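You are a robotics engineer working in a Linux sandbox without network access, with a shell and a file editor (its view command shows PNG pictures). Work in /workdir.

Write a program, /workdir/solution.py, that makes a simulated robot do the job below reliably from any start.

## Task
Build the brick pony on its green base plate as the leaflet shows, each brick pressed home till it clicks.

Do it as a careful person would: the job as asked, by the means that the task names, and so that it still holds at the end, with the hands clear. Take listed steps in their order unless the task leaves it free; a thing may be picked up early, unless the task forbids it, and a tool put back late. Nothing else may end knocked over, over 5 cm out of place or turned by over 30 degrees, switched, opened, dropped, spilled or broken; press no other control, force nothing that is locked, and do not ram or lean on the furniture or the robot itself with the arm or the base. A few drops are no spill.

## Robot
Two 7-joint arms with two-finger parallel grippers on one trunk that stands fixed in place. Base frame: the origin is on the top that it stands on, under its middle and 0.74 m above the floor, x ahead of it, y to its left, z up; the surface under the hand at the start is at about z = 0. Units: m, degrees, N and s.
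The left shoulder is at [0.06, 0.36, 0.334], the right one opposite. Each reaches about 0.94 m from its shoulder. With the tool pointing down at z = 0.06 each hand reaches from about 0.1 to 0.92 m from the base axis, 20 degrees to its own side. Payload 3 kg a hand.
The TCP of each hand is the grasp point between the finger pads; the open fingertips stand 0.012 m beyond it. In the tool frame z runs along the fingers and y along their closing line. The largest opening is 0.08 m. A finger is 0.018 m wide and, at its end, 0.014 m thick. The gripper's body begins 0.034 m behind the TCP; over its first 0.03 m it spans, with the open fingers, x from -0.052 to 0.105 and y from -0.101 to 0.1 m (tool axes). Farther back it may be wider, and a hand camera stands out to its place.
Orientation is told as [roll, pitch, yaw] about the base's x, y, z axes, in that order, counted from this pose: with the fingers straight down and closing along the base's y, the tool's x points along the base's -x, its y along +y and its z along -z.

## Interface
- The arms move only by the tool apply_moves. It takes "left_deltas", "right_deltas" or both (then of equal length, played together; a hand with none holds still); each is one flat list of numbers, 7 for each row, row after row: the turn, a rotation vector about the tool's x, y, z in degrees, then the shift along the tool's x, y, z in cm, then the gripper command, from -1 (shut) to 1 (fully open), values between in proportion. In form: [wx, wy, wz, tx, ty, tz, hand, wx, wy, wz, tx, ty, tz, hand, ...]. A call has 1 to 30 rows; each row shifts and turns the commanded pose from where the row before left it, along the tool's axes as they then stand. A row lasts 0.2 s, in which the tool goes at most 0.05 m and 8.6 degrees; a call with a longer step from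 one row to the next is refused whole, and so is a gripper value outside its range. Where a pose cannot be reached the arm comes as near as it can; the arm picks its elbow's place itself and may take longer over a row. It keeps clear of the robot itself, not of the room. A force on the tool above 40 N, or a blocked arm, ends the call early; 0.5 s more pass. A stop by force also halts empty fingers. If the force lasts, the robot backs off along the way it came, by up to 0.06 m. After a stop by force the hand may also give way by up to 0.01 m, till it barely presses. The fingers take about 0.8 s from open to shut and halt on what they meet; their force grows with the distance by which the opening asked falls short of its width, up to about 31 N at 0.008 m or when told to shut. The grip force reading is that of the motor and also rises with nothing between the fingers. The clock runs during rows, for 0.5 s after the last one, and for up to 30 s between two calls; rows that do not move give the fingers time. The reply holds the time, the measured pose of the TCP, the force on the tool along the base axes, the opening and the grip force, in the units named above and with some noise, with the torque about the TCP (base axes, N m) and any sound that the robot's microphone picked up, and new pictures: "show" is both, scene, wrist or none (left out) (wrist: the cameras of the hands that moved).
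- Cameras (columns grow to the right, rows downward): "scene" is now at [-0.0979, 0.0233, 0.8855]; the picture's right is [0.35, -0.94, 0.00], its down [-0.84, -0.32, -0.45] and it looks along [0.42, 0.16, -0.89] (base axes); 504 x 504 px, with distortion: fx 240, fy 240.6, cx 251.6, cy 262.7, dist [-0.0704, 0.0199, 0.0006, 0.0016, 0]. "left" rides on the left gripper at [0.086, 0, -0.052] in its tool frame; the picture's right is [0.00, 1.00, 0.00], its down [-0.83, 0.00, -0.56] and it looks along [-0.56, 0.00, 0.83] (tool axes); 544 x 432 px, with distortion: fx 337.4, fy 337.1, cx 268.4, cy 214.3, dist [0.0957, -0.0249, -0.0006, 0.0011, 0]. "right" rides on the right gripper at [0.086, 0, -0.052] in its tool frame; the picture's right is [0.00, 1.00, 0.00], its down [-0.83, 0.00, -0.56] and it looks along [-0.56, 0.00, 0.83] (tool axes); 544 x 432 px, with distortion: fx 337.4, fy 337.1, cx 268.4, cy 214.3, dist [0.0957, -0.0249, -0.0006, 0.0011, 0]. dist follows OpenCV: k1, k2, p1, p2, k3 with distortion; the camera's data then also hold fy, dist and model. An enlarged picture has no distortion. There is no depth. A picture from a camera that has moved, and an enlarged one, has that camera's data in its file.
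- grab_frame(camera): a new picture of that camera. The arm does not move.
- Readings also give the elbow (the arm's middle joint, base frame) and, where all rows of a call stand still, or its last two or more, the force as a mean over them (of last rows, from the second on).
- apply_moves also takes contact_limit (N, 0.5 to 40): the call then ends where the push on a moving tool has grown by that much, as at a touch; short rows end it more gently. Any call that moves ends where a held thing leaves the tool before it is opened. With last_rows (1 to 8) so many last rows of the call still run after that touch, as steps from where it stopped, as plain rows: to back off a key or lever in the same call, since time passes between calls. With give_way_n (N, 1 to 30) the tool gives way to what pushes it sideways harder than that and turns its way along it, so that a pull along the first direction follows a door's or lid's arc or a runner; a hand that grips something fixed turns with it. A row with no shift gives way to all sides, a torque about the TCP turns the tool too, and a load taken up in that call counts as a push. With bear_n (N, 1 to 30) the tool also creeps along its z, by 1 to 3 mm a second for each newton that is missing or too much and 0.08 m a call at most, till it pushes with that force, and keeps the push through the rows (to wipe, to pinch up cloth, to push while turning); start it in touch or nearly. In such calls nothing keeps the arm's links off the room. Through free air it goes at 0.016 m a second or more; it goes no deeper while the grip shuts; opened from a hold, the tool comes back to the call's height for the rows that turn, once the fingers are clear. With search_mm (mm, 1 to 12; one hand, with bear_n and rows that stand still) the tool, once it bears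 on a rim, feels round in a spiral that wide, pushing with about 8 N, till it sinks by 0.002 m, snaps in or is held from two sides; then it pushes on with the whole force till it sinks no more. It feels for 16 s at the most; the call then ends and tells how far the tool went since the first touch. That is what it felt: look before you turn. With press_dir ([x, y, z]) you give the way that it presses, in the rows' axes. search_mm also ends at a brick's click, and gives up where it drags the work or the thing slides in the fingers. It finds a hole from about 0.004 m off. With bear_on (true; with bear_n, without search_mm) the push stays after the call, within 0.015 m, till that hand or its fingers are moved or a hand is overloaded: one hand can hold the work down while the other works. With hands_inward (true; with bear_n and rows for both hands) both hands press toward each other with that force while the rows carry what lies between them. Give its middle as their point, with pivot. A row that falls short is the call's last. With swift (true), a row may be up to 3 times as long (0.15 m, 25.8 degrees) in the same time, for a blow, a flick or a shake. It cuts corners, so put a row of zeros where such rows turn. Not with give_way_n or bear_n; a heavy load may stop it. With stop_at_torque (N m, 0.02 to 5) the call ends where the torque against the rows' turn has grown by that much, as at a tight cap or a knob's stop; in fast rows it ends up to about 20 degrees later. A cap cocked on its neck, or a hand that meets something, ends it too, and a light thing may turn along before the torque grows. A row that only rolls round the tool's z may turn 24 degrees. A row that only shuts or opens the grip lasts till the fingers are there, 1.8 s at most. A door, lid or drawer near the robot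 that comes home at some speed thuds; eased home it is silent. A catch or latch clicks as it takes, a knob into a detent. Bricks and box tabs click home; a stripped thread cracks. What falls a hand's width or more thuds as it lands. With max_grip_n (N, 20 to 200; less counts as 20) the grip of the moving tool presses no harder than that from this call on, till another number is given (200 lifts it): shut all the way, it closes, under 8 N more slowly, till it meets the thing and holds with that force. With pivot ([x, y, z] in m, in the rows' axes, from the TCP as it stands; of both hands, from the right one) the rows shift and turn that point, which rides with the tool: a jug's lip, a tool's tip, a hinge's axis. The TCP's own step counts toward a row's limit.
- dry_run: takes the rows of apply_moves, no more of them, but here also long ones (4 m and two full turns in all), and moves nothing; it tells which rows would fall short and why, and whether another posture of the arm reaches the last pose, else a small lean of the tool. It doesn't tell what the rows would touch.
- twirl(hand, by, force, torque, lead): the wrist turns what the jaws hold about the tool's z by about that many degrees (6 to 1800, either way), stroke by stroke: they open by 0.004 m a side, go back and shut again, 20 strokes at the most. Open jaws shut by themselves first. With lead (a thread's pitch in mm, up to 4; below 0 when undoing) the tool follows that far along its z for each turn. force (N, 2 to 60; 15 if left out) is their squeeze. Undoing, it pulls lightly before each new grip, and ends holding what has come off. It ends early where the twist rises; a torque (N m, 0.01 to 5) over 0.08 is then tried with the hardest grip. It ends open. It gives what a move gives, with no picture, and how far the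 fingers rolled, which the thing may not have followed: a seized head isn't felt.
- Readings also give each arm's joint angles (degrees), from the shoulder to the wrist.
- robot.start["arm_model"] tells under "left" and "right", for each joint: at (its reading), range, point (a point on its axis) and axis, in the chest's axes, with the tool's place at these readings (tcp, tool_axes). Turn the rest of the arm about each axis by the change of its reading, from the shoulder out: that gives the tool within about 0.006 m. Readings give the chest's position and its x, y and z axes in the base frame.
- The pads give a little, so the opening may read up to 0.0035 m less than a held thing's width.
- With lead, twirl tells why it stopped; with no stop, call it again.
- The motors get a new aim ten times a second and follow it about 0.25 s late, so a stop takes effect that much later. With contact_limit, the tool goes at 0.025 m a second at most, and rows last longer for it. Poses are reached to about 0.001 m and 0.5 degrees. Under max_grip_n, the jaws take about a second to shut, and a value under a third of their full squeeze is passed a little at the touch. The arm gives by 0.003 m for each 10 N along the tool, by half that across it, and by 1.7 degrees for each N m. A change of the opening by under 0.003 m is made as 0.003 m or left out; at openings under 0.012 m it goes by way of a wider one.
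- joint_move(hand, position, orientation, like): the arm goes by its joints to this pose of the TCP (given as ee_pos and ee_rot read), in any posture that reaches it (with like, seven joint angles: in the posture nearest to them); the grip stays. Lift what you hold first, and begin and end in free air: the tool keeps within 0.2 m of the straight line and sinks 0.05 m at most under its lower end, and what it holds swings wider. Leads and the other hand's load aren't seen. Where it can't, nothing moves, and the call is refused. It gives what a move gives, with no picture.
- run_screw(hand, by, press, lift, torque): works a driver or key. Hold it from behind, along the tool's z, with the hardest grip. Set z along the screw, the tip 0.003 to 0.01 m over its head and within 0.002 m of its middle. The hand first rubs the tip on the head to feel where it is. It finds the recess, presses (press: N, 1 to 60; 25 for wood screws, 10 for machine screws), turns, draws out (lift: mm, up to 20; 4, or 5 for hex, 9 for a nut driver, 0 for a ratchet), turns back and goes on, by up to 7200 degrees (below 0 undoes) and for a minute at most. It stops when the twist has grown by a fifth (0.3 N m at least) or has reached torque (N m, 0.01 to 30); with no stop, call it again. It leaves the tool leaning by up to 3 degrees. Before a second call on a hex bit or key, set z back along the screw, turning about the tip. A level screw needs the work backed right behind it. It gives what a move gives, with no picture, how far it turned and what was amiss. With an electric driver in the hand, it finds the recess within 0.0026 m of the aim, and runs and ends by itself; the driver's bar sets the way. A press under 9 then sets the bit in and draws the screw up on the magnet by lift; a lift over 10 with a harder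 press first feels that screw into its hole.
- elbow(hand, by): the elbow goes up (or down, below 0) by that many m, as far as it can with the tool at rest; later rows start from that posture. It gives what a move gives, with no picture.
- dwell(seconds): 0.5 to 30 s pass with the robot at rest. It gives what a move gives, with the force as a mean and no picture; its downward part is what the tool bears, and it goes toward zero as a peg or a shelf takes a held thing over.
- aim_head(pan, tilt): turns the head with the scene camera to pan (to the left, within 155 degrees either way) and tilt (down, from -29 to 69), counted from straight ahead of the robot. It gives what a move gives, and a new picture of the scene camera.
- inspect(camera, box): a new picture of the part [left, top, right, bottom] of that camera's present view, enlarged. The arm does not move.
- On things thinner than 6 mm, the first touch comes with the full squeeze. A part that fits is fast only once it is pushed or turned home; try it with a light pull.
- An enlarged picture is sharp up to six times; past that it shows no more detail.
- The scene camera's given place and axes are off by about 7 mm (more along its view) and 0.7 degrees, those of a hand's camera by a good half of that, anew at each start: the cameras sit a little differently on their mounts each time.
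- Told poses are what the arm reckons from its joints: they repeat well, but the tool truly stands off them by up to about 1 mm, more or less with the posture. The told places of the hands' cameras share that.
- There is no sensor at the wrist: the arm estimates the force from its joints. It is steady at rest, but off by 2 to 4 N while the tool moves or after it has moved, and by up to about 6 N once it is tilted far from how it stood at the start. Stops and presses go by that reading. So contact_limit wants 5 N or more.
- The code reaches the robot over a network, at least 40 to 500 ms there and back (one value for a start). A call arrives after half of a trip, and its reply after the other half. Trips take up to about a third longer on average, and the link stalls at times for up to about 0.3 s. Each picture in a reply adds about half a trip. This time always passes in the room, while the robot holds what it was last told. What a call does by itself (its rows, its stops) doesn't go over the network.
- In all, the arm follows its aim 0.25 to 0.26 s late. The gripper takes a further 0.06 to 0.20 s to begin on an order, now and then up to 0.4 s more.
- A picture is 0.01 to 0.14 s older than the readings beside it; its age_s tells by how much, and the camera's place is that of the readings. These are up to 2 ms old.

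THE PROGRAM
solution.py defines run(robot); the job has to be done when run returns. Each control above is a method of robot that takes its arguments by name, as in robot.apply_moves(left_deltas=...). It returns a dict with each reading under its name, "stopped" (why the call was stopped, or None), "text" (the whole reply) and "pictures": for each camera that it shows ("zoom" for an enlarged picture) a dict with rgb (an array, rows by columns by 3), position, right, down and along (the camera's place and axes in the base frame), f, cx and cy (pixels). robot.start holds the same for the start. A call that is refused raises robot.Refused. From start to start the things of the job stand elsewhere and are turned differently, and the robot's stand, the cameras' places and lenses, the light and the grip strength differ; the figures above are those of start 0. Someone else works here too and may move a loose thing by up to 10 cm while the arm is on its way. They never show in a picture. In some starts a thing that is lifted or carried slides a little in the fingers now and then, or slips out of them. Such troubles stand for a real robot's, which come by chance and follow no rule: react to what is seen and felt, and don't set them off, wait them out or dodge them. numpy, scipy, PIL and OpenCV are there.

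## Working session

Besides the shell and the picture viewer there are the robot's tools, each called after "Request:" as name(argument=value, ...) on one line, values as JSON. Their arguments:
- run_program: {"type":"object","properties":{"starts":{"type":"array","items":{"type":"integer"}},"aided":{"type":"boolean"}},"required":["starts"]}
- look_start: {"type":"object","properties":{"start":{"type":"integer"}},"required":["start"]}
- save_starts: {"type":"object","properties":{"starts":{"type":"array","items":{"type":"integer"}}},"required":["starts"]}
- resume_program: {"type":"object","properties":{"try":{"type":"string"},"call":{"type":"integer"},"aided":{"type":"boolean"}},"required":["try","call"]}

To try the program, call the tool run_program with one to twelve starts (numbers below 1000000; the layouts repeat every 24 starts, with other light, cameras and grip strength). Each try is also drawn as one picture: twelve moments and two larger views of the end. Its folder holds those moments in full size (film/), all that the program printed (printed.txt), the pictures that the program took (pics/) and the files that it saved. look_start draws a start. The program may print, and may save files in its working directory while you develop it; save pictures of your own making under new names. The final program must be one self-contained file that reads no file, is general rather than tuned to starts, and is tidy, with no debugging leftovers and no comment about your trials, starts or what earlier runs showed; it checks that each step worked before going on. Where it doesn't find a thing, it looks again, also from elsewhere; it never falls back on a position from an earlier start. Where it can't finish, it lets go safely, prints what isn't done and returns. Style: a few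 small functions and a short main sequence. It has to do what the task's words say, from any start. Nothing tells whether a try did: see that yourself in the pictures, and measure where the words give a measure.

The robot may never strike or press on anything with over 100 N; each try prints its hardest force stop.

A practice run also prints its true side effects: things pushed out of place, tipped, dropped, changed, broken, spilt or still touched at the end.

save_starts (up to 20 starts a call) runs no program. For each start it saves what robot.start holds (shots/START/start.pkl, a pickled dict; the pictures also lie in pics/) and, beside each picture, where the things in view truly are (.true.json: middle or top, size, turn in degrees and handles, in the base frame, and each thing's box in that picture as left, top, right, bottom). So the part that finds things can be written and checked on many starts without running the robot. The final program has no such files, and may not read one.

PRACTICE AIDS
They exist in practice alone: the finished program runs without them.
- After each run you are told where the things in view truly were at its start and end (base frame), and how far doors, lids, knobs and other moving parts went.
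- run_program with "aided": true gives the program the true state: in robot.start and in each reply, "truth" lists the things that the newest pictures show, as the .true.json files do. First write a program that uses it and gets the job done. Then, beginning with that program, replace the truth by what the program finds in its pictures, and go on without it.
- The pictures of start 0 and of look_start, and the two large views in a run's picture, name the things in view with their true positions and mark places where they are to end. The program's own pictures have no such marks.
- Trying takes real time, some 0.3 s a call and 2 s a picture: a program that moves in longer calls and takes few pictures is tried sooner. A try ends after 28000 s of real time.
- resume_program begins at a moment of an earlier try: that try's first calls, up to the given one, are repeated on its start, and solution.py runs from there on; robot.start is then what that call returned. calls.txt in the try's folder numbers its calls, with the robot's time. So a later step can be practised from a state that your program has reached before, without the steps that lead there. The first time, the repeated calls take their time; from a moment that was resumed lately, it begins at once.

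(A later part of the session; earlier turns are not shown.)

```bash
cd /workdir && ls && ls runs | tail -8 && wc -l p_*.py && cat e5.py
```

```text
a.txt
b.txt
build.sh
dbg.py
det.pkl
e1.py
e2.py
e3.py
e4.py
e5.py
ed.py
exp_common.py
fake.py
finger.pkl
kin.py
layouts.pkl
leaf.pkl
maps.py
mot.py
old19
old20
oracle.pkl
p_arm.py
p_bench.py
p_debug.py
p_find.py
p_leaf.py
p_look.py
p_plan.py
p_task.py
p_vision.py
pics
rect.py
runs
shots
show.py
solution.py
start0
t1.py
t10.py
t11.py
t12.py
t13.py
t14.py
t15.py
t16.py
t17.py
t18.py
t19.py
t2.py
t20.py
t21.py
t22.py
t23.py
t24.py
t25.py
t26.py
t27.py
t28.py
t29.py
t3.py
t30.py
t31.py
t32.py
t33.py
t4.py
t5.py
t6.py
t7.py
t8.py
t9.py
tools.py
v
020_start17
020_start19
020_start22
020_start3
021_start12
022_start19
022_start22
022_start9
  143 p_arm.py
  146 p_bench.py
   15 p_debug.py
  128 p_find.py
   34 p_leaf.py
  180 p_look.py
   99 p_plan.py
  447 p_task.py
  273 p_vision.py
 1465 total

SIGN = [1]
def turn_to(bench, kind, goal):
    pieces = [p for p in bench.loose if (p.colour, p.shape) == kind]
    if kind in missing(bench): raise Trouble("lost")
    piece = min(pieces, key=lambda p: (round(p.pose[2, 2], 1), norm(p.pose[:2, 3] - [0.33, 0])))
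    log("state", kind, piece.rest, mm(piece.pose))
    COUNT[0] += 1
    if (piece.rest == 0 if goal > 0 else piece.pose[2, 2] < -0.5) or COUNT[0] > 5:
        return True
    SIGN[0] = goal
    relay(bench, [piece])

COUNT = [0]
def toss(bench, kind):
    piece = min((p for p in bench.loose if (p.colour, p.shape) == kind), key=lambda p: norm(p.pose[:2, 3] - [0.33, 0]))
    take = best(loose_takes(bench, piece, bench.things(piece))); pick(bench, take); arm = take.arm
    spot = free_spots(bench, bench.things())[0]
    H = pose(spot + [0, 0, 0.14], arm.bearing(spot), bench.dice.uniform(15, 45))
    bench.travel(arm, H @ pose((0, -0.04, 0)))
    arm.load = None; arm.opening = arm.gap + 0.02
    arm.send(arm.rows([H @ pose((0, 0.05, 0))], 0.02) + [STILL])
    recover(bench)

def run(robot):
    bench = Bench(robot); BENCH.append(bench)
    persist(bench, survey)
    x = robot.start["right_ee_pos"]
    plans = [([("white", "2x3"), ("yellow", "tile"), ("white", "peg")], [("pink", "slope"), ("red", "round"), ("white", "1x2"), ("blue", "2x2")]),
             ([("pink", "slope"), ("orange", "round"), ("white", "1x2")], [("pink", "plate"), ("white", "peg"), ("brown", "2x2"), ("white", "2x3")]),
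             ([("pink", "plate"), ("white", "2x6"), ("brown", "2x2")], [("white", "slope"), ("white", "2x2"), ("yellow", "tile"), ("white", "peg")])]
    flips, tosses = plans[KEY[round(float(x[0]), 2), round(float(x[1]), 2)]]
    for kind in flips + tosses:
        log("=====", kind)
        try:
            COUNT[0] = 0
            persist(bench, turn_to, kind, -1) if kind in flips else toss(bench, kind)
            COUNT[0] = 0; SIGN[0] = 1
            persist(bench, turn_to, kind, 1)
        except Trouble as t:
            log("GAVE UP", t); SIGN[0] = 1
            if kind in missing(bench): STEPS.remove(next(s for s in STEPS if (s.colour, s.shape) == kind))
            with contextlib.suppress(Trouble): recover(bench)
    print("." * 1500)
```

```bash
cd /workdir && for s in 22 19 9; do echo "######## $s"; grep -E "=====|state|found|confirmed|GAVE UP|TROUBLE|posture|Traceback|Error" runs/022_start$s/printed.txt | cut -c1-200 | head -90; done
```

```text
######## 22
[0 5] posture left [-54.7 -39.3 -17.2 146.3 -11.3  72.   10.4] [-75.13 -37.33   0.   146.53   0.    70.81  -0.14]
[0 15] posture right [-27.7 -49.  -37.8 144.9 -28.1  78.6  26.3] [-75.2  -37.33  -0.01 146.51  -0.01  70.82  -0.17]
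[1 22] posture left [-54.4 -13.1 -24.9 140.1  -3.7  90.    4.6] [-79.99 -11.92   0.   140.19  -0.    89.75  -0.  ]
[4 36] posture left [  5.6  17.6  33.5 106.   -6.7  93.5   6.1] [ 36.    14.94   0.01 106.1   -0.    92.97   0.  ]
[5 40] posture left [ 19.3  -9.9  45.7 134.8   4.4  90.2  -5.4] [ 66.01  -6.86   0.   134.7   -0.    90.18  -0.  ]
[6 59] posture left [-52.2 -39.9 -19.3 146.1 -12.9  72.6  11.5] [-75.13 -37.33   0.   146.53   0.    70.81  -0.14]
[6 63] posture right [-20.4 -22.1 -57.2 139.7 -12.   91.8  14.9] [-80.02 -11.91  -0.01 140.16  -0.    89.76   0.01]
[7 68] posture right [  5.8  -2.4 -37.6 128.4  -0.8  89.4   0.9] [-32.02  -1.68  -0.01 128.33   0.    89.35   0.01]
[12 93] ===== ('white', '2x3')
[12 93] state ('white', '2x3') 0 [461.51 158.93   0.     0.    -0.    88.83]
[12 111] posture right [-28.9 -48.1 -37.1 145.1 -27.4  78.2  25.5] [-75.2  -37.33  -0.01 146.51  -0.01  70.82  -0.17]
[13 138] posture left [ 65.4  36.1 -35.2 134.1  17.4  81.3 -16.6] [ 26.55  29.06   0.   134.89  -0.01  78.07   0.  ]
[13 147] posture left [ 55.2 -37.5 -33.  168.6 -21.   61.7  16.8] [ 26.55 -32.89  -0.   169.41  -0.    58.49  -0.01]
[14 147]   found white 2x3 3 [ 269.62  244.45   15.8    90.      0.   -116.48] 52
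[14 156] posture left [ 65.8  -4.6 -37.9 159.4  -3.6  54.2   2.8] [ 28.85  -3.59  -0.   159.4   -0.    54.21  -0.  ]
[15 156]   confirmed [('white', '2x3', 3, 89)]
[15 156] state ('white', '2x3') 3 [253.52 255.97  15.8   90.    -0.    63.66]
[15 165] posture left [-17.7 -55.5 -43.9 144.  -35.1  83.9  33. ] [-75.13 -37.33   0.   146.53   0.    70.81  -0.14]
[16 188] posture right [ 14.    9.5  24.4 154.6  -8.2  32.    5.8] [ 40.22   8.56  -0.01 154.76   0.01  31.68   0.  ]
[16 197] posture right [ 15.8 -12.2  25.  150.3   5.7  56.2  -4.6] [ 40.22 -11.16  -0.01 150.51  -0.    55.65   0.01]
[17 206] posture right [ 25.1 -18.   24.3 157.3  -5.6  48.4 -48.1] [ 56.45 -16.49  -8.22 156.66 -18.23  50.65 -38.48]
[18 206]   found white 2x3 3 [ 308.85 -149.37   15.8    90.      0.    130.32] 86
[18 215] posture right [ 16.6  -4.4  24.4 159.1   2.9  40.1  -2.2] [ 40.23  -4.1   -0.01 159.18   0.    39.92   0.01]
[19 215]   confirmed [('white', '2x3', 3, 91)]
[19 215] state ('white', '2x3') 3 [ 308.51 -149.82   15.8    90.      0.    130.63]
[19 225] posture right [-48.6 -40.9 -22.3 146.2 -15.   73.   13.9] [-75.2  -37.33  -0.01 146.51  -0.01  70.82  -0.17]
[20 251] posture left [ 28.2  28.3 -27.7 143.8  46.4  78.3  -1.2] [-20.7   25.63  16.71 145.94  29.84  66.04  12.33]
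[21 262]   found white 2x3 1 [277.05 245.43  23.3  180.     0.   -47.2 ] 137
[22 269]   confirmed [('white', '2x3', 1, 106)]
[22 269] state ('white', '2x3') 1 [277.1  245.46  23.3  180.    -0.   -46.98]
[22 269] state ('white', '2x3') 1 [277.1  245.46  23.3  180.    -0.   -46.98]
[23 300] posture left [ 27.5  28.6 -27.4 143.2  45.9  78.6  -1.5] [-20.9   25.84  16.53 145.39  29.41  66.4   12.44]
[24 311]   found white 2x3 2 [ 279.23  238.07   23.8  -137.48  -90.      0.  ] 85
[25 319]   confirmed [('white', '2x3', 2, 73)]
[25 319] state ('white', '2x3') 2 [292.62 250.77  23.8   41.12 -90.     0.  ]
[25 330] posture left [-26.6 -49.5 -38.3 144.6 -28.7  79.5  27. ] [-75.13 -37.33   0.   146.53   0.    70.81  -0.14]
[25 343] posture right [ 45.1  34.9  24.1 117.  -83.1  23.5  97.6] [ 98.17  35.61 -28.6  124.62 -22.22   0.09  58.73]
[26 356] posture right [ 25.   21.5  36.7 151.9 -29.6  65.2   7.2] [ 75.29  16.77  -8.24 153.16 -13.25  59.27  -6.06]
[26 365] posture right [ 20.3 -17.5  32.3 156.8   8.6  68.3  -7.6] [ 51.44 -14.89  -0.01 156.85  -0.    68.04   0.01]
[27 365]   found white 2x3 0 [ 180.17 -222.54    0.     -0.      0.     84.65] 136
[27 372] posture right [ 18.6  -9.8  32.7 169.2   7.6  49.7  -5.8] [ 48.83  -8.42  -0.01 169.42   0.    48.98   0.01]
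[28 372]   confirmed [('white', '2x3', 0, 114)]
[28 372] state ('white', '2x3') 0 [ 180.22 -222.23    0.      0.      0.     84.61]
[28 372] ===== ('yellow', 'tile')
[28 372] state ('yellow', 'tile') 0 [210.95 170.31  -0.     0.    -0.    -2.73]
[28 382] posture right [-52.3 -39.8 -19.1 146.3 -12.9  72.3  11.9] [-75.2  -37.33  -0.01 146.51  -0.01  70.82  -0.17]
[29 415] posture left [ 49.3  39.2 -47.6 141.1  55.1  90.3  -9.4] [-21.11  26.08  16.33 144.8   28.96  66.79  12.56]
[29 426] posture left [ 61.2 -31.6 -38.6 163.3 -20.9  60.3  16.8] [ 26.02 -26.25   0.   164.51   0.    56.75  -0.01]
[30 426]   found yellow tile 2 [ 281.79  233.98   15.8  -138.17  -90.      0.  ] 57
[30 434] posture left [ 71.3  -2.1 -42.2 156.7  -2.   54.6   1.4] [ 29.59  -1.4    0.   156.57  -0.    54.85  -0.  ]
[31 434]   confirmed [('yellow', 'tile', 2, 49)]
[31 434] state ('yellow', 'tile') 2 [ 281.71  234.05   15.8  -137.92  -90.      0.  ]
[31 442] posture left [-16.2 -56.6 -44.8 143.8 -36.2  84.8  34.2] [-75.13 -37.33   0.   146.53   0.    70.81  -0.14]
[31 456] posture right [ 42.6  37.1  25.7 117.  -89.9  23.3 101.6] [ 98.46  37.68 -28.9  125.49 -20.07  -2.97  56.63]
[32 468] posture right [28.3 78.4 50.7 68.3 -1.3 86.  57.8] [46.15 66.25 20.21 67.52 28.14 89.94 43.63]
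[32 478] posture right [ 29.4  54.   51.2  78.9 -14.8  80.5  60.7] [56.79 41.54 10.35 78.97 15.65 80.59 43.89]
[33 478]   found yellow tile 1 [ 198.77  240.47    6.4  -180.     -0.   -173.46] 83
[33 485] posture right [ 31.8  67.7  50.   72.4 -11.2  84.3  57.5] [53.75 55.33 14.42 72.25 20.27 85.7  41.02]
[34 485]   confirmed [('yellow', 'tile', 1, 77)]
[34 485] state ('yellow', 'tile') 1 [ 198.8   240.87    6.4  -180.     -0.   -173.67]
[34 485] state ('yellow', 'tile') 1 [ 198.8   240.87    6.4  -180.     -0.   -173.67]
[34 497] posture right [ 35.8  41.5  28.1 120.4 -88.2  -0.6  46.3] [ 49.35  35.6   26.95 132.08  14.66 -10.27 -42.94]
[35 513] posture right [31.4 75.9 44.9 66.5  4.4 87.1 54.8] [46.04 67.4  20.06 65.2  27.76 91.24 43.9 ]
[35 522] posture right [32.7 51.6 45.2 77.6 -9.9 80.5 57.8] [56.2  42.14 10.34 77.96 15.58 80.97 44.07]
[36 522]   found yellow tile 2 [209.38 240.23  15.8   18.03 -90.     0.  ] 12
[36 529] posture right [34.2 63.9 44.1 72.1 -4.7 84.5 54.3] [52.89 54.85 14.37 71.64 20.43 86.66 41.45]
[37 529]   confirmed [('yellow', 'tile', 2, 18)]
[37 529] state ('yellow', 'tile') 2 [208.59 240.24  15.8    7.33 -90.     0.  ]
[37 545] posture right [   7.8   70.3   68.3  116.6  -87.8   48.6 -154.5] [  62.64   31.91   12.19  124.     -0.62   11.03 -204.42]
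[38 549] TROUBLE the fingers missed the yellow piece
[39 563] posture right [ 31.7  51.8  47.5  79.4 -11.4  79.7  59. ] [57.02 41.23 10.35 79.51 15.69 80.39 43.79]
[40 563]   found yellow tile 2 [207.79 241.96  15.8   20.28 -90.     0.  ] 17
[40 570] posture right [32.7 65.6 47.2 71.9 -7.3 84.8 56.1] [53.14 55.14 14.37 71.12 20.4  86.86 41.56]
[41 570]   confirmed [('yellow', 'tile', 2, 19)]
[41 577] posture right [ -2.6  30.9  50.1 123.6 -28.8  55.5  20.3] [ 46.67  19.94  -0.01 125.11   0.01  49.96   0.  ]
[42 577] state ('yellow', 'tile') 2 [208.04 241.37  15.8    6.86 -90.     0.  ]
[42 591] posture right [   8.3   62.5   58.8  120.6  -99.5   25.8 -143.1] [  48.98   35.57   23.09  130.89   -7.01   -8.61 -204.42]
[43 594] TROUBLE the fingers missed the yellow piece
[44 608] posture right [ 32.2  51.5  46.9  79.4 -11.   79.8  58.5] [57.1  41.16 10.36 79.62 15.7  80.35 43.77]
[45 614] posture right [ 41.5  72.   43.8  42.8  -6.7 104.1  53.5] [ 53.06  65.71  13.26  43.15  18.83 104.7   44.73]
[46 614]   found yellow tile 2 [202.42 239.87  15.8    7.   -90.     0.  ] 72
[46 621] posture right [34.2 64.  44.7 72.6 -4.8 84.4 54.6] [53.4  54.42 14.37 72.42 20.48 86.36 41.28]
[47 643] posture left [ 58.3 -12.  -20.2 168.7  -5.6  52.9   4. ] [ 40.11 -11.59  -0.   168.8   -0.    52.8   -0.  ]
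[48 643]   confirmed [('yellow', 'tile', 2, 42)]
[49 649] state ('yellow', 'tile') 2 [ 196.53  238.31   15.8  -171.51  -90.      0.  ]
[49 657] posture left [ 45.9  12.7 -24.3 159.5  31.   56.3   0. ] [  7.01  11.3   11.6  160.39  21.92  52.87   7.35]
[50 683] posture left [ 67.9  57.5 -20.9  50.   29.1  85.2  46.9] [54.57 55.5   5.93 51.53  7.55 81.73 54.11]
[51 683]   found yellow tile 1 [ 400.85 -299.49    6.4  -180.      0.   -132.54] 84
[51 691] posture left [ 70.8  58.4 -18.9  61.6  30.   72.8  44.9] [55.82 56.83  6.26 62.61  7.81 69.17 53.65]
[52 691]   confirmed [('yellow', 'tile', 1, 87)]
######## 19
[0 6] posture left [-44.8 -41.8 -25.1 146.1 -17.4  73.5  15.9] [-75.2  -37.35  -0.   146.56  -0.    70.8   -0.2 ]
[0 16] posture right [-34.1 -45.4 -33.4 145.2 -23.7  76.4  22. ] [-75.21 -37.33  -0.   146.53  -0.01  70.8   -0.21]
[1 24] posture left [-43.  -14.8 -35.9 140.1  -5.4  90.3   6.8] [-80.   -11.92  -0.   140.19   0.    89.74   0.  ]
[4 39] posture left [ 17.4  16.1  20.2 105.7  -3.9  93.3   3.6] [ 36.    14.94  -0.   106.11   0.    92.95   0.  ]
[5 45] posture left [ 31.3  -8.   33.9 134.4   3.   90.3  -3.2] [ 66.    -6.86  -0.   134.7    0.    90.16   0.  ]
[6 63] posture left [-42.1 -42.1 -27.3 145.7 -18.5  74.1  17.1] [-75.2  -37.35  -0.   146.56  -0.    70.8   -0.2 ]
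[6 67] posture right [-30.3 -18.4 -47.9 140.1  -8.9  90.8  10.9] [-80.01 -11.9   -0.   140.17  -0.01  89.73  -0.01]
[7 72] posture right [ -6.   -1.6 -25.9 128.1  -0.3  89.5   0.3] [-32.    -1.67  -0.   128.34  -0.01  89.32  -0.01]
[10 87] posture right [ 44.7  -7.4  20.7 134.9   1.7  90.   -2.1] [ 65.99  -6.84  -0.   134.68  -0.01  90.16  -0.01]
[13 110]   found yellow tile 0 [120.06 -72.14  -0.    -0.    -0.    16.67] 33
[13 120] posture right [ 53.7  -8.4  29.4 168.7 -17.7  28.3 -39.2] [ 93.73  -7.47 -13.86 168.07 -29.42  30.62 -31.23]
[14 120]   confirmed [('yellow', 'tile', 0, 20)]
[14 120] ===== ('pink', 'slope')
[14 120] state ('pink', 'slope') 0 [307.32  52.11  -0.    -0.    -0.    12.68]
[14 136] posture right [-39.  -43.7 -29.9 145.7 -20.9  74.9  19.3] [-75.21 -37.33  -0.   146.53  -0.01  70.8   -0.21]
[15 164] posture left [ 75.4  39.7 -38.5 128.6  55.5  91.4   1. ] [ 16.88  32.33  18.24 132.01  31.13  70.23  19.33]
[15 176] posture left [101.9 -13.6 -41.5 149.3 -10.3  56.5   8.3] [ 60.96 -10.18  -0.   149.49  -0.    55.7    0.  ]
[16 176]   found pink slope 5 [ 214.11   59.26   15.47 -180.     40.8  -172.21] 93
[16 182] posture left [103.   -3.2 -40.9 157.3  -3.8  40.1   2.4] [ 62.9   -2.35  -0.   157.06  -0.    40.29   0.  ]
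[17 182]   confirmed [('pink', 'slope', 5, 98)]
[17 182] state ('pink', 'slope') 5 [ 214.58   59.4    15.47  180.     40.8  -172.14]
[17 182] state ('pink', 'slope') 5 [ 214.58   59.4    15.47  180.     40.8  -172.14]
[17 192] posture left [  81.1   14.3  -29.   150.5   48.1   43.6 -162.8] [  29.37   12.78   20.1   152.18   33.29   36.29 -153.07]
[18 211] posture left [ 77.3  40.9 -40.5 128.4  56.8  92.6   0.2] [ 16.82  32.5   18.19 131.81  31.01  70.28  19.34]
[18 222] posture left [105.3 -14.  -45.2 148.9 -11.2  57.    9. ] [ 60.77 -10.11  -0.   149.41  -0.    55.7    0.  ]
[19 222]   found pink slope 0 [ 223.1    61.16   -0.      0.      0.   -172.07] 58
[19 229] posture left [106.3   1.3 -44.6 156.6   1.1  37.6  -0.8] [ 61.41   0.86  -0.   156.6   -0.    37.54   0.  ]
[20 229]   confirmed [('pink', 'slope', 0, 73)]
[20 229] state ('pink', 'slope') 0 [ 223.48   61.41   -0.     -0.      0.   -172.06]
[20 229] ===== ('orange', 'round')
[20 229] state ('orange', 'round') 0 [455.69 100.84   0.    -0.    -0.    -2.68]
[20 237] posture left [ 98.8  33.4 -48.9 153.6  10.3  -7.7  59.6] [ 97.72  33.64 -58.9  150.31 -43.9   -6.31 104.11]
[21 252] posture left [ 25.2  42.8 -43.  128.4  58.6  94.6  -0.9] [-38.07  32.45  18.49 132.24  31.53  69.74  19.38]
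[21 264] posture left [ 57.1 -15.9 -51.4 149.2 -14.3  56.8  11.5] [  6.47 -10.09  -0.   149.39  -0.    55.7    0.  ]
[22 264]   found orange round 2 [ 388.66  306.38   15.52 -116.18  -90.      0.  ] 41
[22 270] posture left [ 60.8  -4.9 -52.9 157.8  -6.2  40.4   4.4] [  9.27  -3.06  -0.   157.97  -0.    40.1    0.  ]
[23 270]   confirmed [('orange', 'round', 4, 21)]
[23 270] state ('orange', 'round') 4 [389.27 306.27  15.52 -90.   -30.   -25.95]
[23 278] posture left [-18.6 -54.4 -43.5 143.9 -34.2  83.1  32.1] [-75.2  -37.35  -0.   146.56  -0.    70.8   -0.2 ]
[23 296] posture right [ 52.6  47.7   8.8  99.9 -34.1   5.9  25.8] [ 63.47  46.81   0.27 101.97   0.2    3.22  -0.65]
[24 314] posture right [-15.7  24.1 -10.  146.6  39.6  71.8   3. ] [-45.01  24.92  16.48 147.49  29.62  65.5   11.52]
[25 326]   found orange round 1 [ 299.72 -336.86   23.3  -180.      0.   -159.74] 38
[26 334]   confirmed [('orange', 'round', 1, 37)]
[26 334] state ('orange', 'round') 1 [ 300.26 -336.35   23.3   180.      0.   -170.3 ]
[26 334] state ('orange', 'round') 1 [ 300.26 -336.35   23.3   180.      0.   -170.3 ]
[27 361] posture right [-15.2  24.8 -10.8 145.5  39.   72.4   3.4] [-45.3   25.22  16.22 146.71  29.    66.02  11.69]
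[28 380] posture right [ 12.3 -35.6   2.5 172.1 -12.1  54.2 -40.8] [ 52.14 -44.71 -43.02 169.42 -42.51  67.05 -16.97]
[29 380]   found orange round 2 [ 307.1  -356.48   15.52  -65.85  -90.      0.  ] 17
[30 388]   confirmed [('orange', 'round', 2, 12)]
[30 388] state ('orange', 'round') 2 [ 310.31 -344.19   15.52   20.21  -90.      0.  ]
[30 397] posture right [-44.9 -42.1 -25.  146.2 -17.3  73.6  16. ] [-75.21 -37.33  -0.   146.53  -0.01  70.8   -0.21]
[31 412] TROUBLE the orange piece is not where it was
[33 438] posture left [-30.7 -47.3 -35.8 145.2 -26.2  77.3  24.2] [-75.2  -37.35  -0.   146.56  -0.    70.8   -0.2 ]
[36 458]   found orange round 4 [ 309.57 -345.54   15.52  -90.    -30.    113.44] 16
[37 472] posture right [  9.6  -7.8   9.2 165.3 -26.4  47.8 -22.5] [ 32.99  -7.94 -15.19 165.09 -30.71  49.28 -19.25]
[38 472]   confirmed [('orange', 'round', 3, 25)]
[38 478] posture right [ 24.5   1.   22.7 154.3  -1.1  39.8   0.7] [ 47.14   0.8   -0.   154.29  -0.01  39.91  -0.01]
[39 478] state ('orange', 'round') 3 [ 304.29 -356.64   15.52  -90.    -60.     25.34]
[39 489] posture right [-43.7 -42.1 -26.2 146.1 -18.1  73.8  16.5] [-75.21 -37.33  -0.   146.53  -0.01  70.8   -0.21]
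[39 508] posture left [  63.2   51.2    3.2  108.9  -19.4  -26.3 -174.3] [  52.69   52.66   19.61  110.28    1.14  -25.35 -202.3 ]
[40 526] posture left [111.7  46.2 -49.5 138.9 127.9   2.7 -51.9] [105.55  42.66 -61.13 157.09 -25.79 -21.93  84.75]
[40 539] posture left [ 88.   12.8 -54.3 127.3  11.3  60.7  -8.5] [ 34.71   7.6   -0.   127.56  -0.    59.85   0.  ]
[41 539]   found orange round 0 [437.16 102.84   0.    -0.    -0.     7.25] 52
[41 546] posture left [ 82.5  22.8 -46.8 133.6  22.6  48.6 -16.3] [ 34.3   15.33  -0.   134.67  -0.    45.     0.  ]
[42 546]   confirmed [('orange', 'round', 0, 54)]
[42 546] state ('orange', 'round') 0 [437.64 102.93  -0.     0.     0.     7.26]
[42 546] ===== ('white', '1x2')
[42 546] state ('white', '1x2') 0 [113.12  23.02  -0.     0.    -0.   137.29]
[42 559] posture left [-19.3 -54.  -43.2 144.3 -34.   82.4  31.9] [-75.2  -37.35  -0.   146.56  -0.    70.8   -0.2 ]
[43 594] posture right [ 16.8  30.5 -26.1 138.1  27.3  79.8  -6. ] [-20.25  27.52   7.56 139.1   13.11  74.28   7.31]
[44 605]   found white 1x2 3 [ 283.31 -342.     15.8    90.     -0.   -118.61] 33
[44 613] posture right [ 31.5  -6.9 -28.1 162.3  -4.2  53.5   3.2] [  4.61  -5.82  -0.   162.19  -0.01  53.64  -0.01]
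[45 613]   confirmed [('white', '1x2', 3, 49)]
[45 613] state ('white', '1x2') 3 [ 266.85 -332.93   15.8    90.     -0.     60.92]
[45 620] posture right [ 28.7   2.1 -30.6 166.6  21.5  39.2   6.8] [-12.37   1.8    9.7  166.82  19.17  38.43   8.56]
[46 634] TROUBLE the piece has slipped out of the fingers
[48 642]   found pink slope 0 [ 170.2    86.7    -0.      0.     -0.   -170.17] 44
[49 650]   confirmed [('pink', 'slope', 0, 70)]
[49 650]   found white 1x2 2 [ 298.2    82.15    7.8  -130.65  -90.      0.  ] 30
[50 656]   confirmed [('white', '1x2', 2, 44)]
[51 662] state ('white', '1x2') 2 [ 298.48   82.41    7.8  -130.56  -90.      0.  ]
[52 688] posture right [ 12.7  29.4 -31.7 143.7  47.   79.9  -2.9] [-40.43  25.35  16.32 146.46  29.16  66.06  11.86]
[53 700]   found white 1x2 1 [ 296.71 -321.71   23.3  -180.      0.    -62.36] 53
[53 708] posture right [ 28.8  -5.3 -20.2 159.3  -1.9  55.8   1.7] [  9.19  -4.99  -0.   159.34  -0.01  55.65  -0.01]
[54 708]   confirmed [('white', '1x2', 1, 51)]
[54 708] state ('white', '1x2') 1 [ 297.17 -321.67   23.3  -180.      0.    -62.37]
[54 708] state ('white', '1x2') 1 [ 297.17 -321.67   23.3  -180.      0.    -62.37]
[54 718] posture right [-29.4 -47.6 -36.3 144.9 -26.9  77.8  25. ] [-75.21 -37.33  -0.   146.53  -0.01  70.8   -0.21]
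[55 758] posture left [ 19.3  39.8 -37.5 128.5  55.7  91.1   1.2] [-38.23  32.67  18.32 131.71  31.19  70.1   19.45]
[55 770] posture left [ 46.6 -12.9 -41.5 148.9  -9.4  56.4   7.6] [  5.88  -9.87  -0.   149.15  -0.    55.72   0.  ]
######## 9
[0 8] posture left [-38.8 -43.9 -29.8 145.7 -21.   74.9  19.4] [-75.17 -37.34  -0.   146.51  -0.    70.82  -0.18]
[0 15] posture right [-43.1 -42.3 -26.5 145.9 -18.2  73.8  16.9] [-75.17 -37.33  -0.   146.52   0.    70.83  -0.17]
[1 22] posture left [-35.8 -16.4 -42.8 140.   -7.2  90.5   8.7] [-80.   -11.92  -0.   140.15  -0.01  89.76  -0.01]
[2 27] posture left [-11.7  -1.7 -20.5 128.2  -0.1  89.5   0.3] [-32.    -1.69  -0.   128.33  -0.    89.35  -0.01]
[5 40] posture left [ 36.7  -7.9  28.7 134.8   2.4  90.1  -3.1] [ 66.    -6.86  -0.   134.66  -0.01  90.19  -0.01]
[6 57] posture left [-36.7 -44.5 -31.5 145.4 -22.3  75.5  20.6] [-75.17 -37.34  -0.   146.51  -0.    70.82  -0.18]
[6 61] posture right [-41.1 -15.2 -37.8 140.1  -5.9  90.4   7.3] [-80.   -11.92  -0.   140.16   0.01  89.77   0.  ]
[10 78] posture right [ 32.7  -8.2  32.6 134.7   2.8  90.4  -3.6] [ 66.    -6.86   0.   134.67   0.01  90.19  -0.  ]
[11 93] posture right [ 22.7   0.1  23.3 155.2   0.4  39.5  -0.3] [ 45.88   0.12   0.   155.17   0.01  39.72  -0.  ]
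[12 93] ===== ('pink', 'plate')
[12 93] state ('pink', 'plate') 0 [ 370.92 -258.06    0.     -0.      0.     17.57]
[12 108] posture right [-44.5 -41.6 -25.5 145.9 -17.1  73.5  15.7] [-75.17 -37.33  -0.   146.52   0.    70.83  -0.17]
[13 140] posture left [ 12.3  28.7 -19.4 139.4  44.4  77.7   2.7] [-27.15  27.9   17.06 141.05  29.91  67.78  14.6 ]
[14 150]   found pink plate 2 [ 313.65  255.42   15.8  -131.42  -90.      0.  ] 62
[15 156]   confirmed [('pink', 'plate', 2, 43)]
[15 156] state ('pink', 'plate') 2 [ 314.12  254.87   15.8  -131.66  -90.      0.  ]
[15 163] posture left [ 27.2   0.1  -7.7 169.   40.   22.   28.9] [ -0.03  -0.02  19.89 169.31  41.28  21.36  28.23]
[17 183]   found pink plate 2 [419.21  21.1   15.8  -44.04 -90.     0.  ] 19
[18 188]   confirmed [('pink', 'plate', 2, 56)]
[18 188] state ('pink', 'plate') 2 [415.08  25.14  15.8  136.6  -90.     0.  ]
[18 201] posture left [  15.8   22.3   24.4  137.3  -21.9   23.8 -164.7] [  43.33   20.07    0.    138.09   -0.     21.83 -180.07]
[20 232] posture left [ 51.5   9.  -14.4 126.9  17.5  54.7  42.4] [ 27.43   8.82  10.03 127.18  13.15  53.76  45.41]
[23 251] posture left [ 35.6  -9.7 -26.8 136.8  -3.   92.1   3.6] [  8.    -8.76  -0.   137.13  -0.01  91.63  -0.01]
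[24 256] posture left [ 13.7  -2.5 -45.5 128.5  -1.   89.3   1. ] [-32.    -1.69  -0.   128.33  -0.    89.35  -0.01]
[25 262] posture left [-15.8 -26.3 -61.3 139.9 -14.5  92.3  18.1] [-80.   -11.92  -0.   140.15  -0.01  89.76  -0.01]
[26 266] posture left [-26.8 -48.7 -38.4 144.4 -28.3  79.2  26.6] [-75.17 -37.34  -0.   146.51  -0.    70.82  -0.18]
[26 274] posture right [ 15.2  16.4  22.7 105.8  -4.5  93.4   4.3] [ 36.    14.95   0.   106.07   0.01  92.99  -0.  ]
[27 281] posture right [ 29.1  -8.7  36.  134.9   3.5  90.   -4.1] [ 66.    -6.86   0.   134.67   0.01  90.19  -0.  ]
[30 301] posture right [-43.2 -14.9 -35.8 140.3  -5.5  90.    6.9] [-80.   -11.92  -0.   140.16   0.01  89.77   0.  ]
[31 301] TROUBLE lost
[32 308] posture right [-45.6 -19.  -35.6 154.9 -12.6  56.8  10. ] [-79.91 -15.84  -0.   155.28   0.01  55.57  -0.  ]
[33 313] posture right [-39.  -24.8 -33.6 160.2 -30.8  55.4 -27.8] [-63.04 -21.51  -8.37 161.2  -18.83  51.38 -37.4 ]
[34 318] posture right [-45.2 -14.1 -33.8 139.9  -5.1  90.3   6.1] [-80.   -11.92  -0.   140.16   0.01  89.77   0.  ]
[37 335] posture right [ 28.6  -9.   36.5 134.9   3.5  90.2  -4.3] [ 66.    -6.86   0.   134.67   0.01  90.19  -0.  ]
[38 342] posture right [ 16.   16.2  21.9 105.9  -4.4  93.5   3.9] [ 36.    14.95   0.   106.07   0.01  92.99  -0.  ]
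[39 342]   found pink plate 2 [422.97  13.95  15.8  -43.15 -90.     0.  ] 16
[39 350] posture right [ 20.4  24.   26.  120.7 -13.2  53.3   9.3] [ 45.85  21.65   0.01 121.08   0.01  52.28  -0.  ]
[40 350]   confirmed [('pink', 'plate', 2, 46)]
[40 356] posture right [ 16.    0.3  29.5 155.1   0.   39.7   0.3] [ 45.46   0.14   0.   155.15   0.01  39.73  -0.  ]
[41 356] state ('pink', 'plate') 2 [424.45  13.94  15.8  -43.21 -90.     0.  ]
[41 366] posture right [-49.3 -40.3 -21.9 146.2 -14.5  72.7  12.9] [-75.17 -37.33  -0.   146.52   0.    70.83  -0.17]
[42 399] posture left [ 37.9  36.6 -42.6 138.9  54.4  88.   -5. ] [-26.87  27.55  17.34 141.9   30.53  67.22  14.44]
[42 410] posture left [ 53.7 -25.6 -35.5 159.9 -16.5  57.9  13.8] [ 20.29 -21.3   -0.   160.33  -0.01  55.95  -0.01]
[43 410]   found pink plate 1 [ 318.69  260.18   10.5  -180.     -0.   -131.08] 84
[43 416] posture left [ 57.2 -13.3 -40.6 167.8 -14.9  38.2  10.2] [ 21.1  -10.33  -0.   167.84  -0.01  37.47  -0.01]
[44 416]   confirmed [('pink', 'plate', 1, 87)]
[44 416] state ('pink', 'plate') 1 [ 319.26  260.19   10.5   180.      0.   -130.88]
[44 416] state ('pink', 'plate') 1 [ 319.26  260.19   10.5   180.      0.   -130.88]
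[44 424] posture left [  66.8   12.1  -55.3  160.    53.8   43.5 -169.9] [ -13.34    6.38   21.02  162.07   39.13   34.41 -159.86]
[45 441] posture left [ 51.6  49.9 -56.2 136.   62.1 101.3 -11.7] [-27.19  27.94  17.03 140.94  29.83  67.85  14.62]
[45 451] posture left [ 136.3   45.2 -113.8  157.    40.7   69.9  -33.3] [ 18.98 -20.81  -0.   159.91  -0.01  55.9   -0.01]
[46 462] posture left [ 129.4   51.7 -117.2  161.3   54.6   76.6    8.1] [  2.27 -26.91   7.56 165.63  18.79  52.5   36.75]
[47 471] posture left [ 116.    25.5 -111.6  136.7   14.7   94.3  -18.5] [  8.    -8.76  -0.   137.13  -0.01  91.63  -0.01]
[48 478] posture left [ 88.6  27.  -60.1 105.4  16.6  95.8 -15.2] [ 36.    14.94   0.   106.06  -0.    92.98  -0.01]
[49 484] posture left [116.  -11.1 -48.8 134.9  -5.6  90.4   6.2] [ 66.    -6.86  -0.   134.66  -0.01  90.19  -0.01]
[50 484]   found pink plate 2 [323.94 267.48  15.8   48.71 -90.     0.  ] 24
[50 494] posture left [ 75.6 -21.6 -64.6 165.9 -30.5  44.2  21.9] [ 19.32 -11.14  -0.   167.4   -0.01  38.73  -0.01]
[51 501] posture left [ 64.  -23.4 -61.2 171.5 -17.5  32.2  63.1] [-32.86 -20.75  55.28 168.76  47.59  42.44  19.03]
[52 501]   confirmed [('pink', 'plate', 2, 30)]
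[52 501] state ('pink', 'plate') 2 [323.61 264.42  15.8   49.03 -90.     0.  ]
[52 511] posture left [ -9.9 -62.  -47.7 143.1 -40.6  88.8  38.8] [-75.17 -37.34  -0.   146.51  -0.    70.82  -0.18]
[52 529] posture right [ 50.6  39.   12.5 119.8 -19.8  -4.8  -0.6] [ 54.02  38.47  13.51 120.51   8.1   -5.3  -24.61]
[54 548]   found pink plate 1 [ 405.4    39.62   10.5   180.      0.   -132.96] 86
[55 555]   confirmed [('pink', 'plate', 1, 76)]
[55 555] state ('pink', 'plate') 1 [ 405.51   39.71   10.5   180.     -0.   -133.04]
[55 566] posture right [-33.2 -45.8 -34.1 145.1 -24.   76.6  22.3] [-75.17 -37.33  -0.   146.52   0.    70.83  -0.17]
[55 580] posture left [ 135.2  -65.  -113.6  134.   -53.9   42.3  -72.2] [   8.83   23.89   23.9   136.22   34.84   32.59 -133.01]
[56 599] posture left [ 111.3  -45.5 -129.1  142.     0.4   60.9   38.9] [-27.24  28.    16.98 140.8   29.73  67.94  14.64]
[56 610] posture left [ 65.1 -29.9 -49.1 158.6 -24.3  60.4  19.5] [ 18.8  -20.74  -0.   159.84  -0.01  55.89  -0.01]
[57 610]   found pink plate 1 [ 310.61  254.57   10.5  -180.      0.   -126.92] 86
[57 617] posture left [ 70.9 -17.2 -55.1 167.8 -24.   40.4  17.2] [ 22.82 -11.19  -0.   168.79  -0.01  37.39  -0.01]
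[58 617]   confirmed [('pink', 'plate', 1, 87)]
[58 617] state ('pink', 'plate') 1 [ 311.26  253.98   10.5   180.      0.   -126.88]
[58 625] posture left [  91.2  -44.  -110.6  163.9  -47.1   34.2  -96.6] [ -13.71    5.21   22.95  164.04   44.71   33.07 -159.92]
[59 640] posture left [ 38.8  38.3 -44.2 137.6  54.8  89.7  -5.4] [-27.19  27.94  17.02 140.93  29.82  67.86  14.62]
[59 651] posture left [ 55.9 -25.7 -39.2 159.  -17.9  58.5  14.4] [ 18.97 -20.81  -0.   159.9   -0.01  55.9   -0.01]
[60 651]   found pink plate 1 [ 305.58  244.32   10.5  -180.      0.   -130.35] 87
[60 657] posture left [ 60.4 -14.1 -40.1 168.6 -15.9  38.3  10.9] [ 25.22 -11.26  -0.   168.87  -0.01  37.38  -0.01]
[61 657]   confirmed [('pink', 'plate', 1, 85)]
[61 657] state ('pink', 'plate') 1 [ 306.24  244.51   10.5   180.      0.   -130.64]
[61 666] posture left [ 104.6  -24.9 -108.5  166.4   -7.2   25.5 -125.1] [ -10.9     5.31   22.4   163.84   43.41   33.39 -160.13]
[62 682] posture left [ 41.4  40.6 -46.6 137.   56.4  92.1  -6.8] [-27.22  27.97  17.   140.86  29.77  67.91  14.63]
[62 692] posture left [ 60.2 -27.8 -43.8 159.2 -21.4  59.   17.5] [ 18.87 -20.77  -0.   159.87  -0.01  55.89  -0.01]
[63 699] posture left [ 43.9 -33.3 -40.  166.1 -11.5  50.8  59.7] [  2.16 -26.86   7.57 165.59  18.79  52.48  36.76]
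[64 705] posture left [ 58.5 -13.3 -49.1 136.9  -6.4  92.2   8. ] [  8.    -8.76  -0.   137.13  -0.01  91.63  -0.01]
[65 705]   found pink plate 2 [322.52 270.16  15.8   57.1  -90.     0.  ] 12
[65 712] posture left [ 58.4 -15.3 -44.6 167.4 -17.6  40.3  12.5] [ 18.89 -11.5   -0.   167.79  -0.01  38.7   -0.01]
[66 718] posture left [ 50.9 -18.6 -43.7 172.4  -2.2  30.8  53. ] [-32.94 -21.19  55.07 169.1   47.95  42.64  18.78]
[67 718]   confirmed [('pink', 'plate', 2, 30)]
[67 718] state ('pink', 'plate') 2 [321.76 265.16  15.8   49.31 -90.     0.  ]
```

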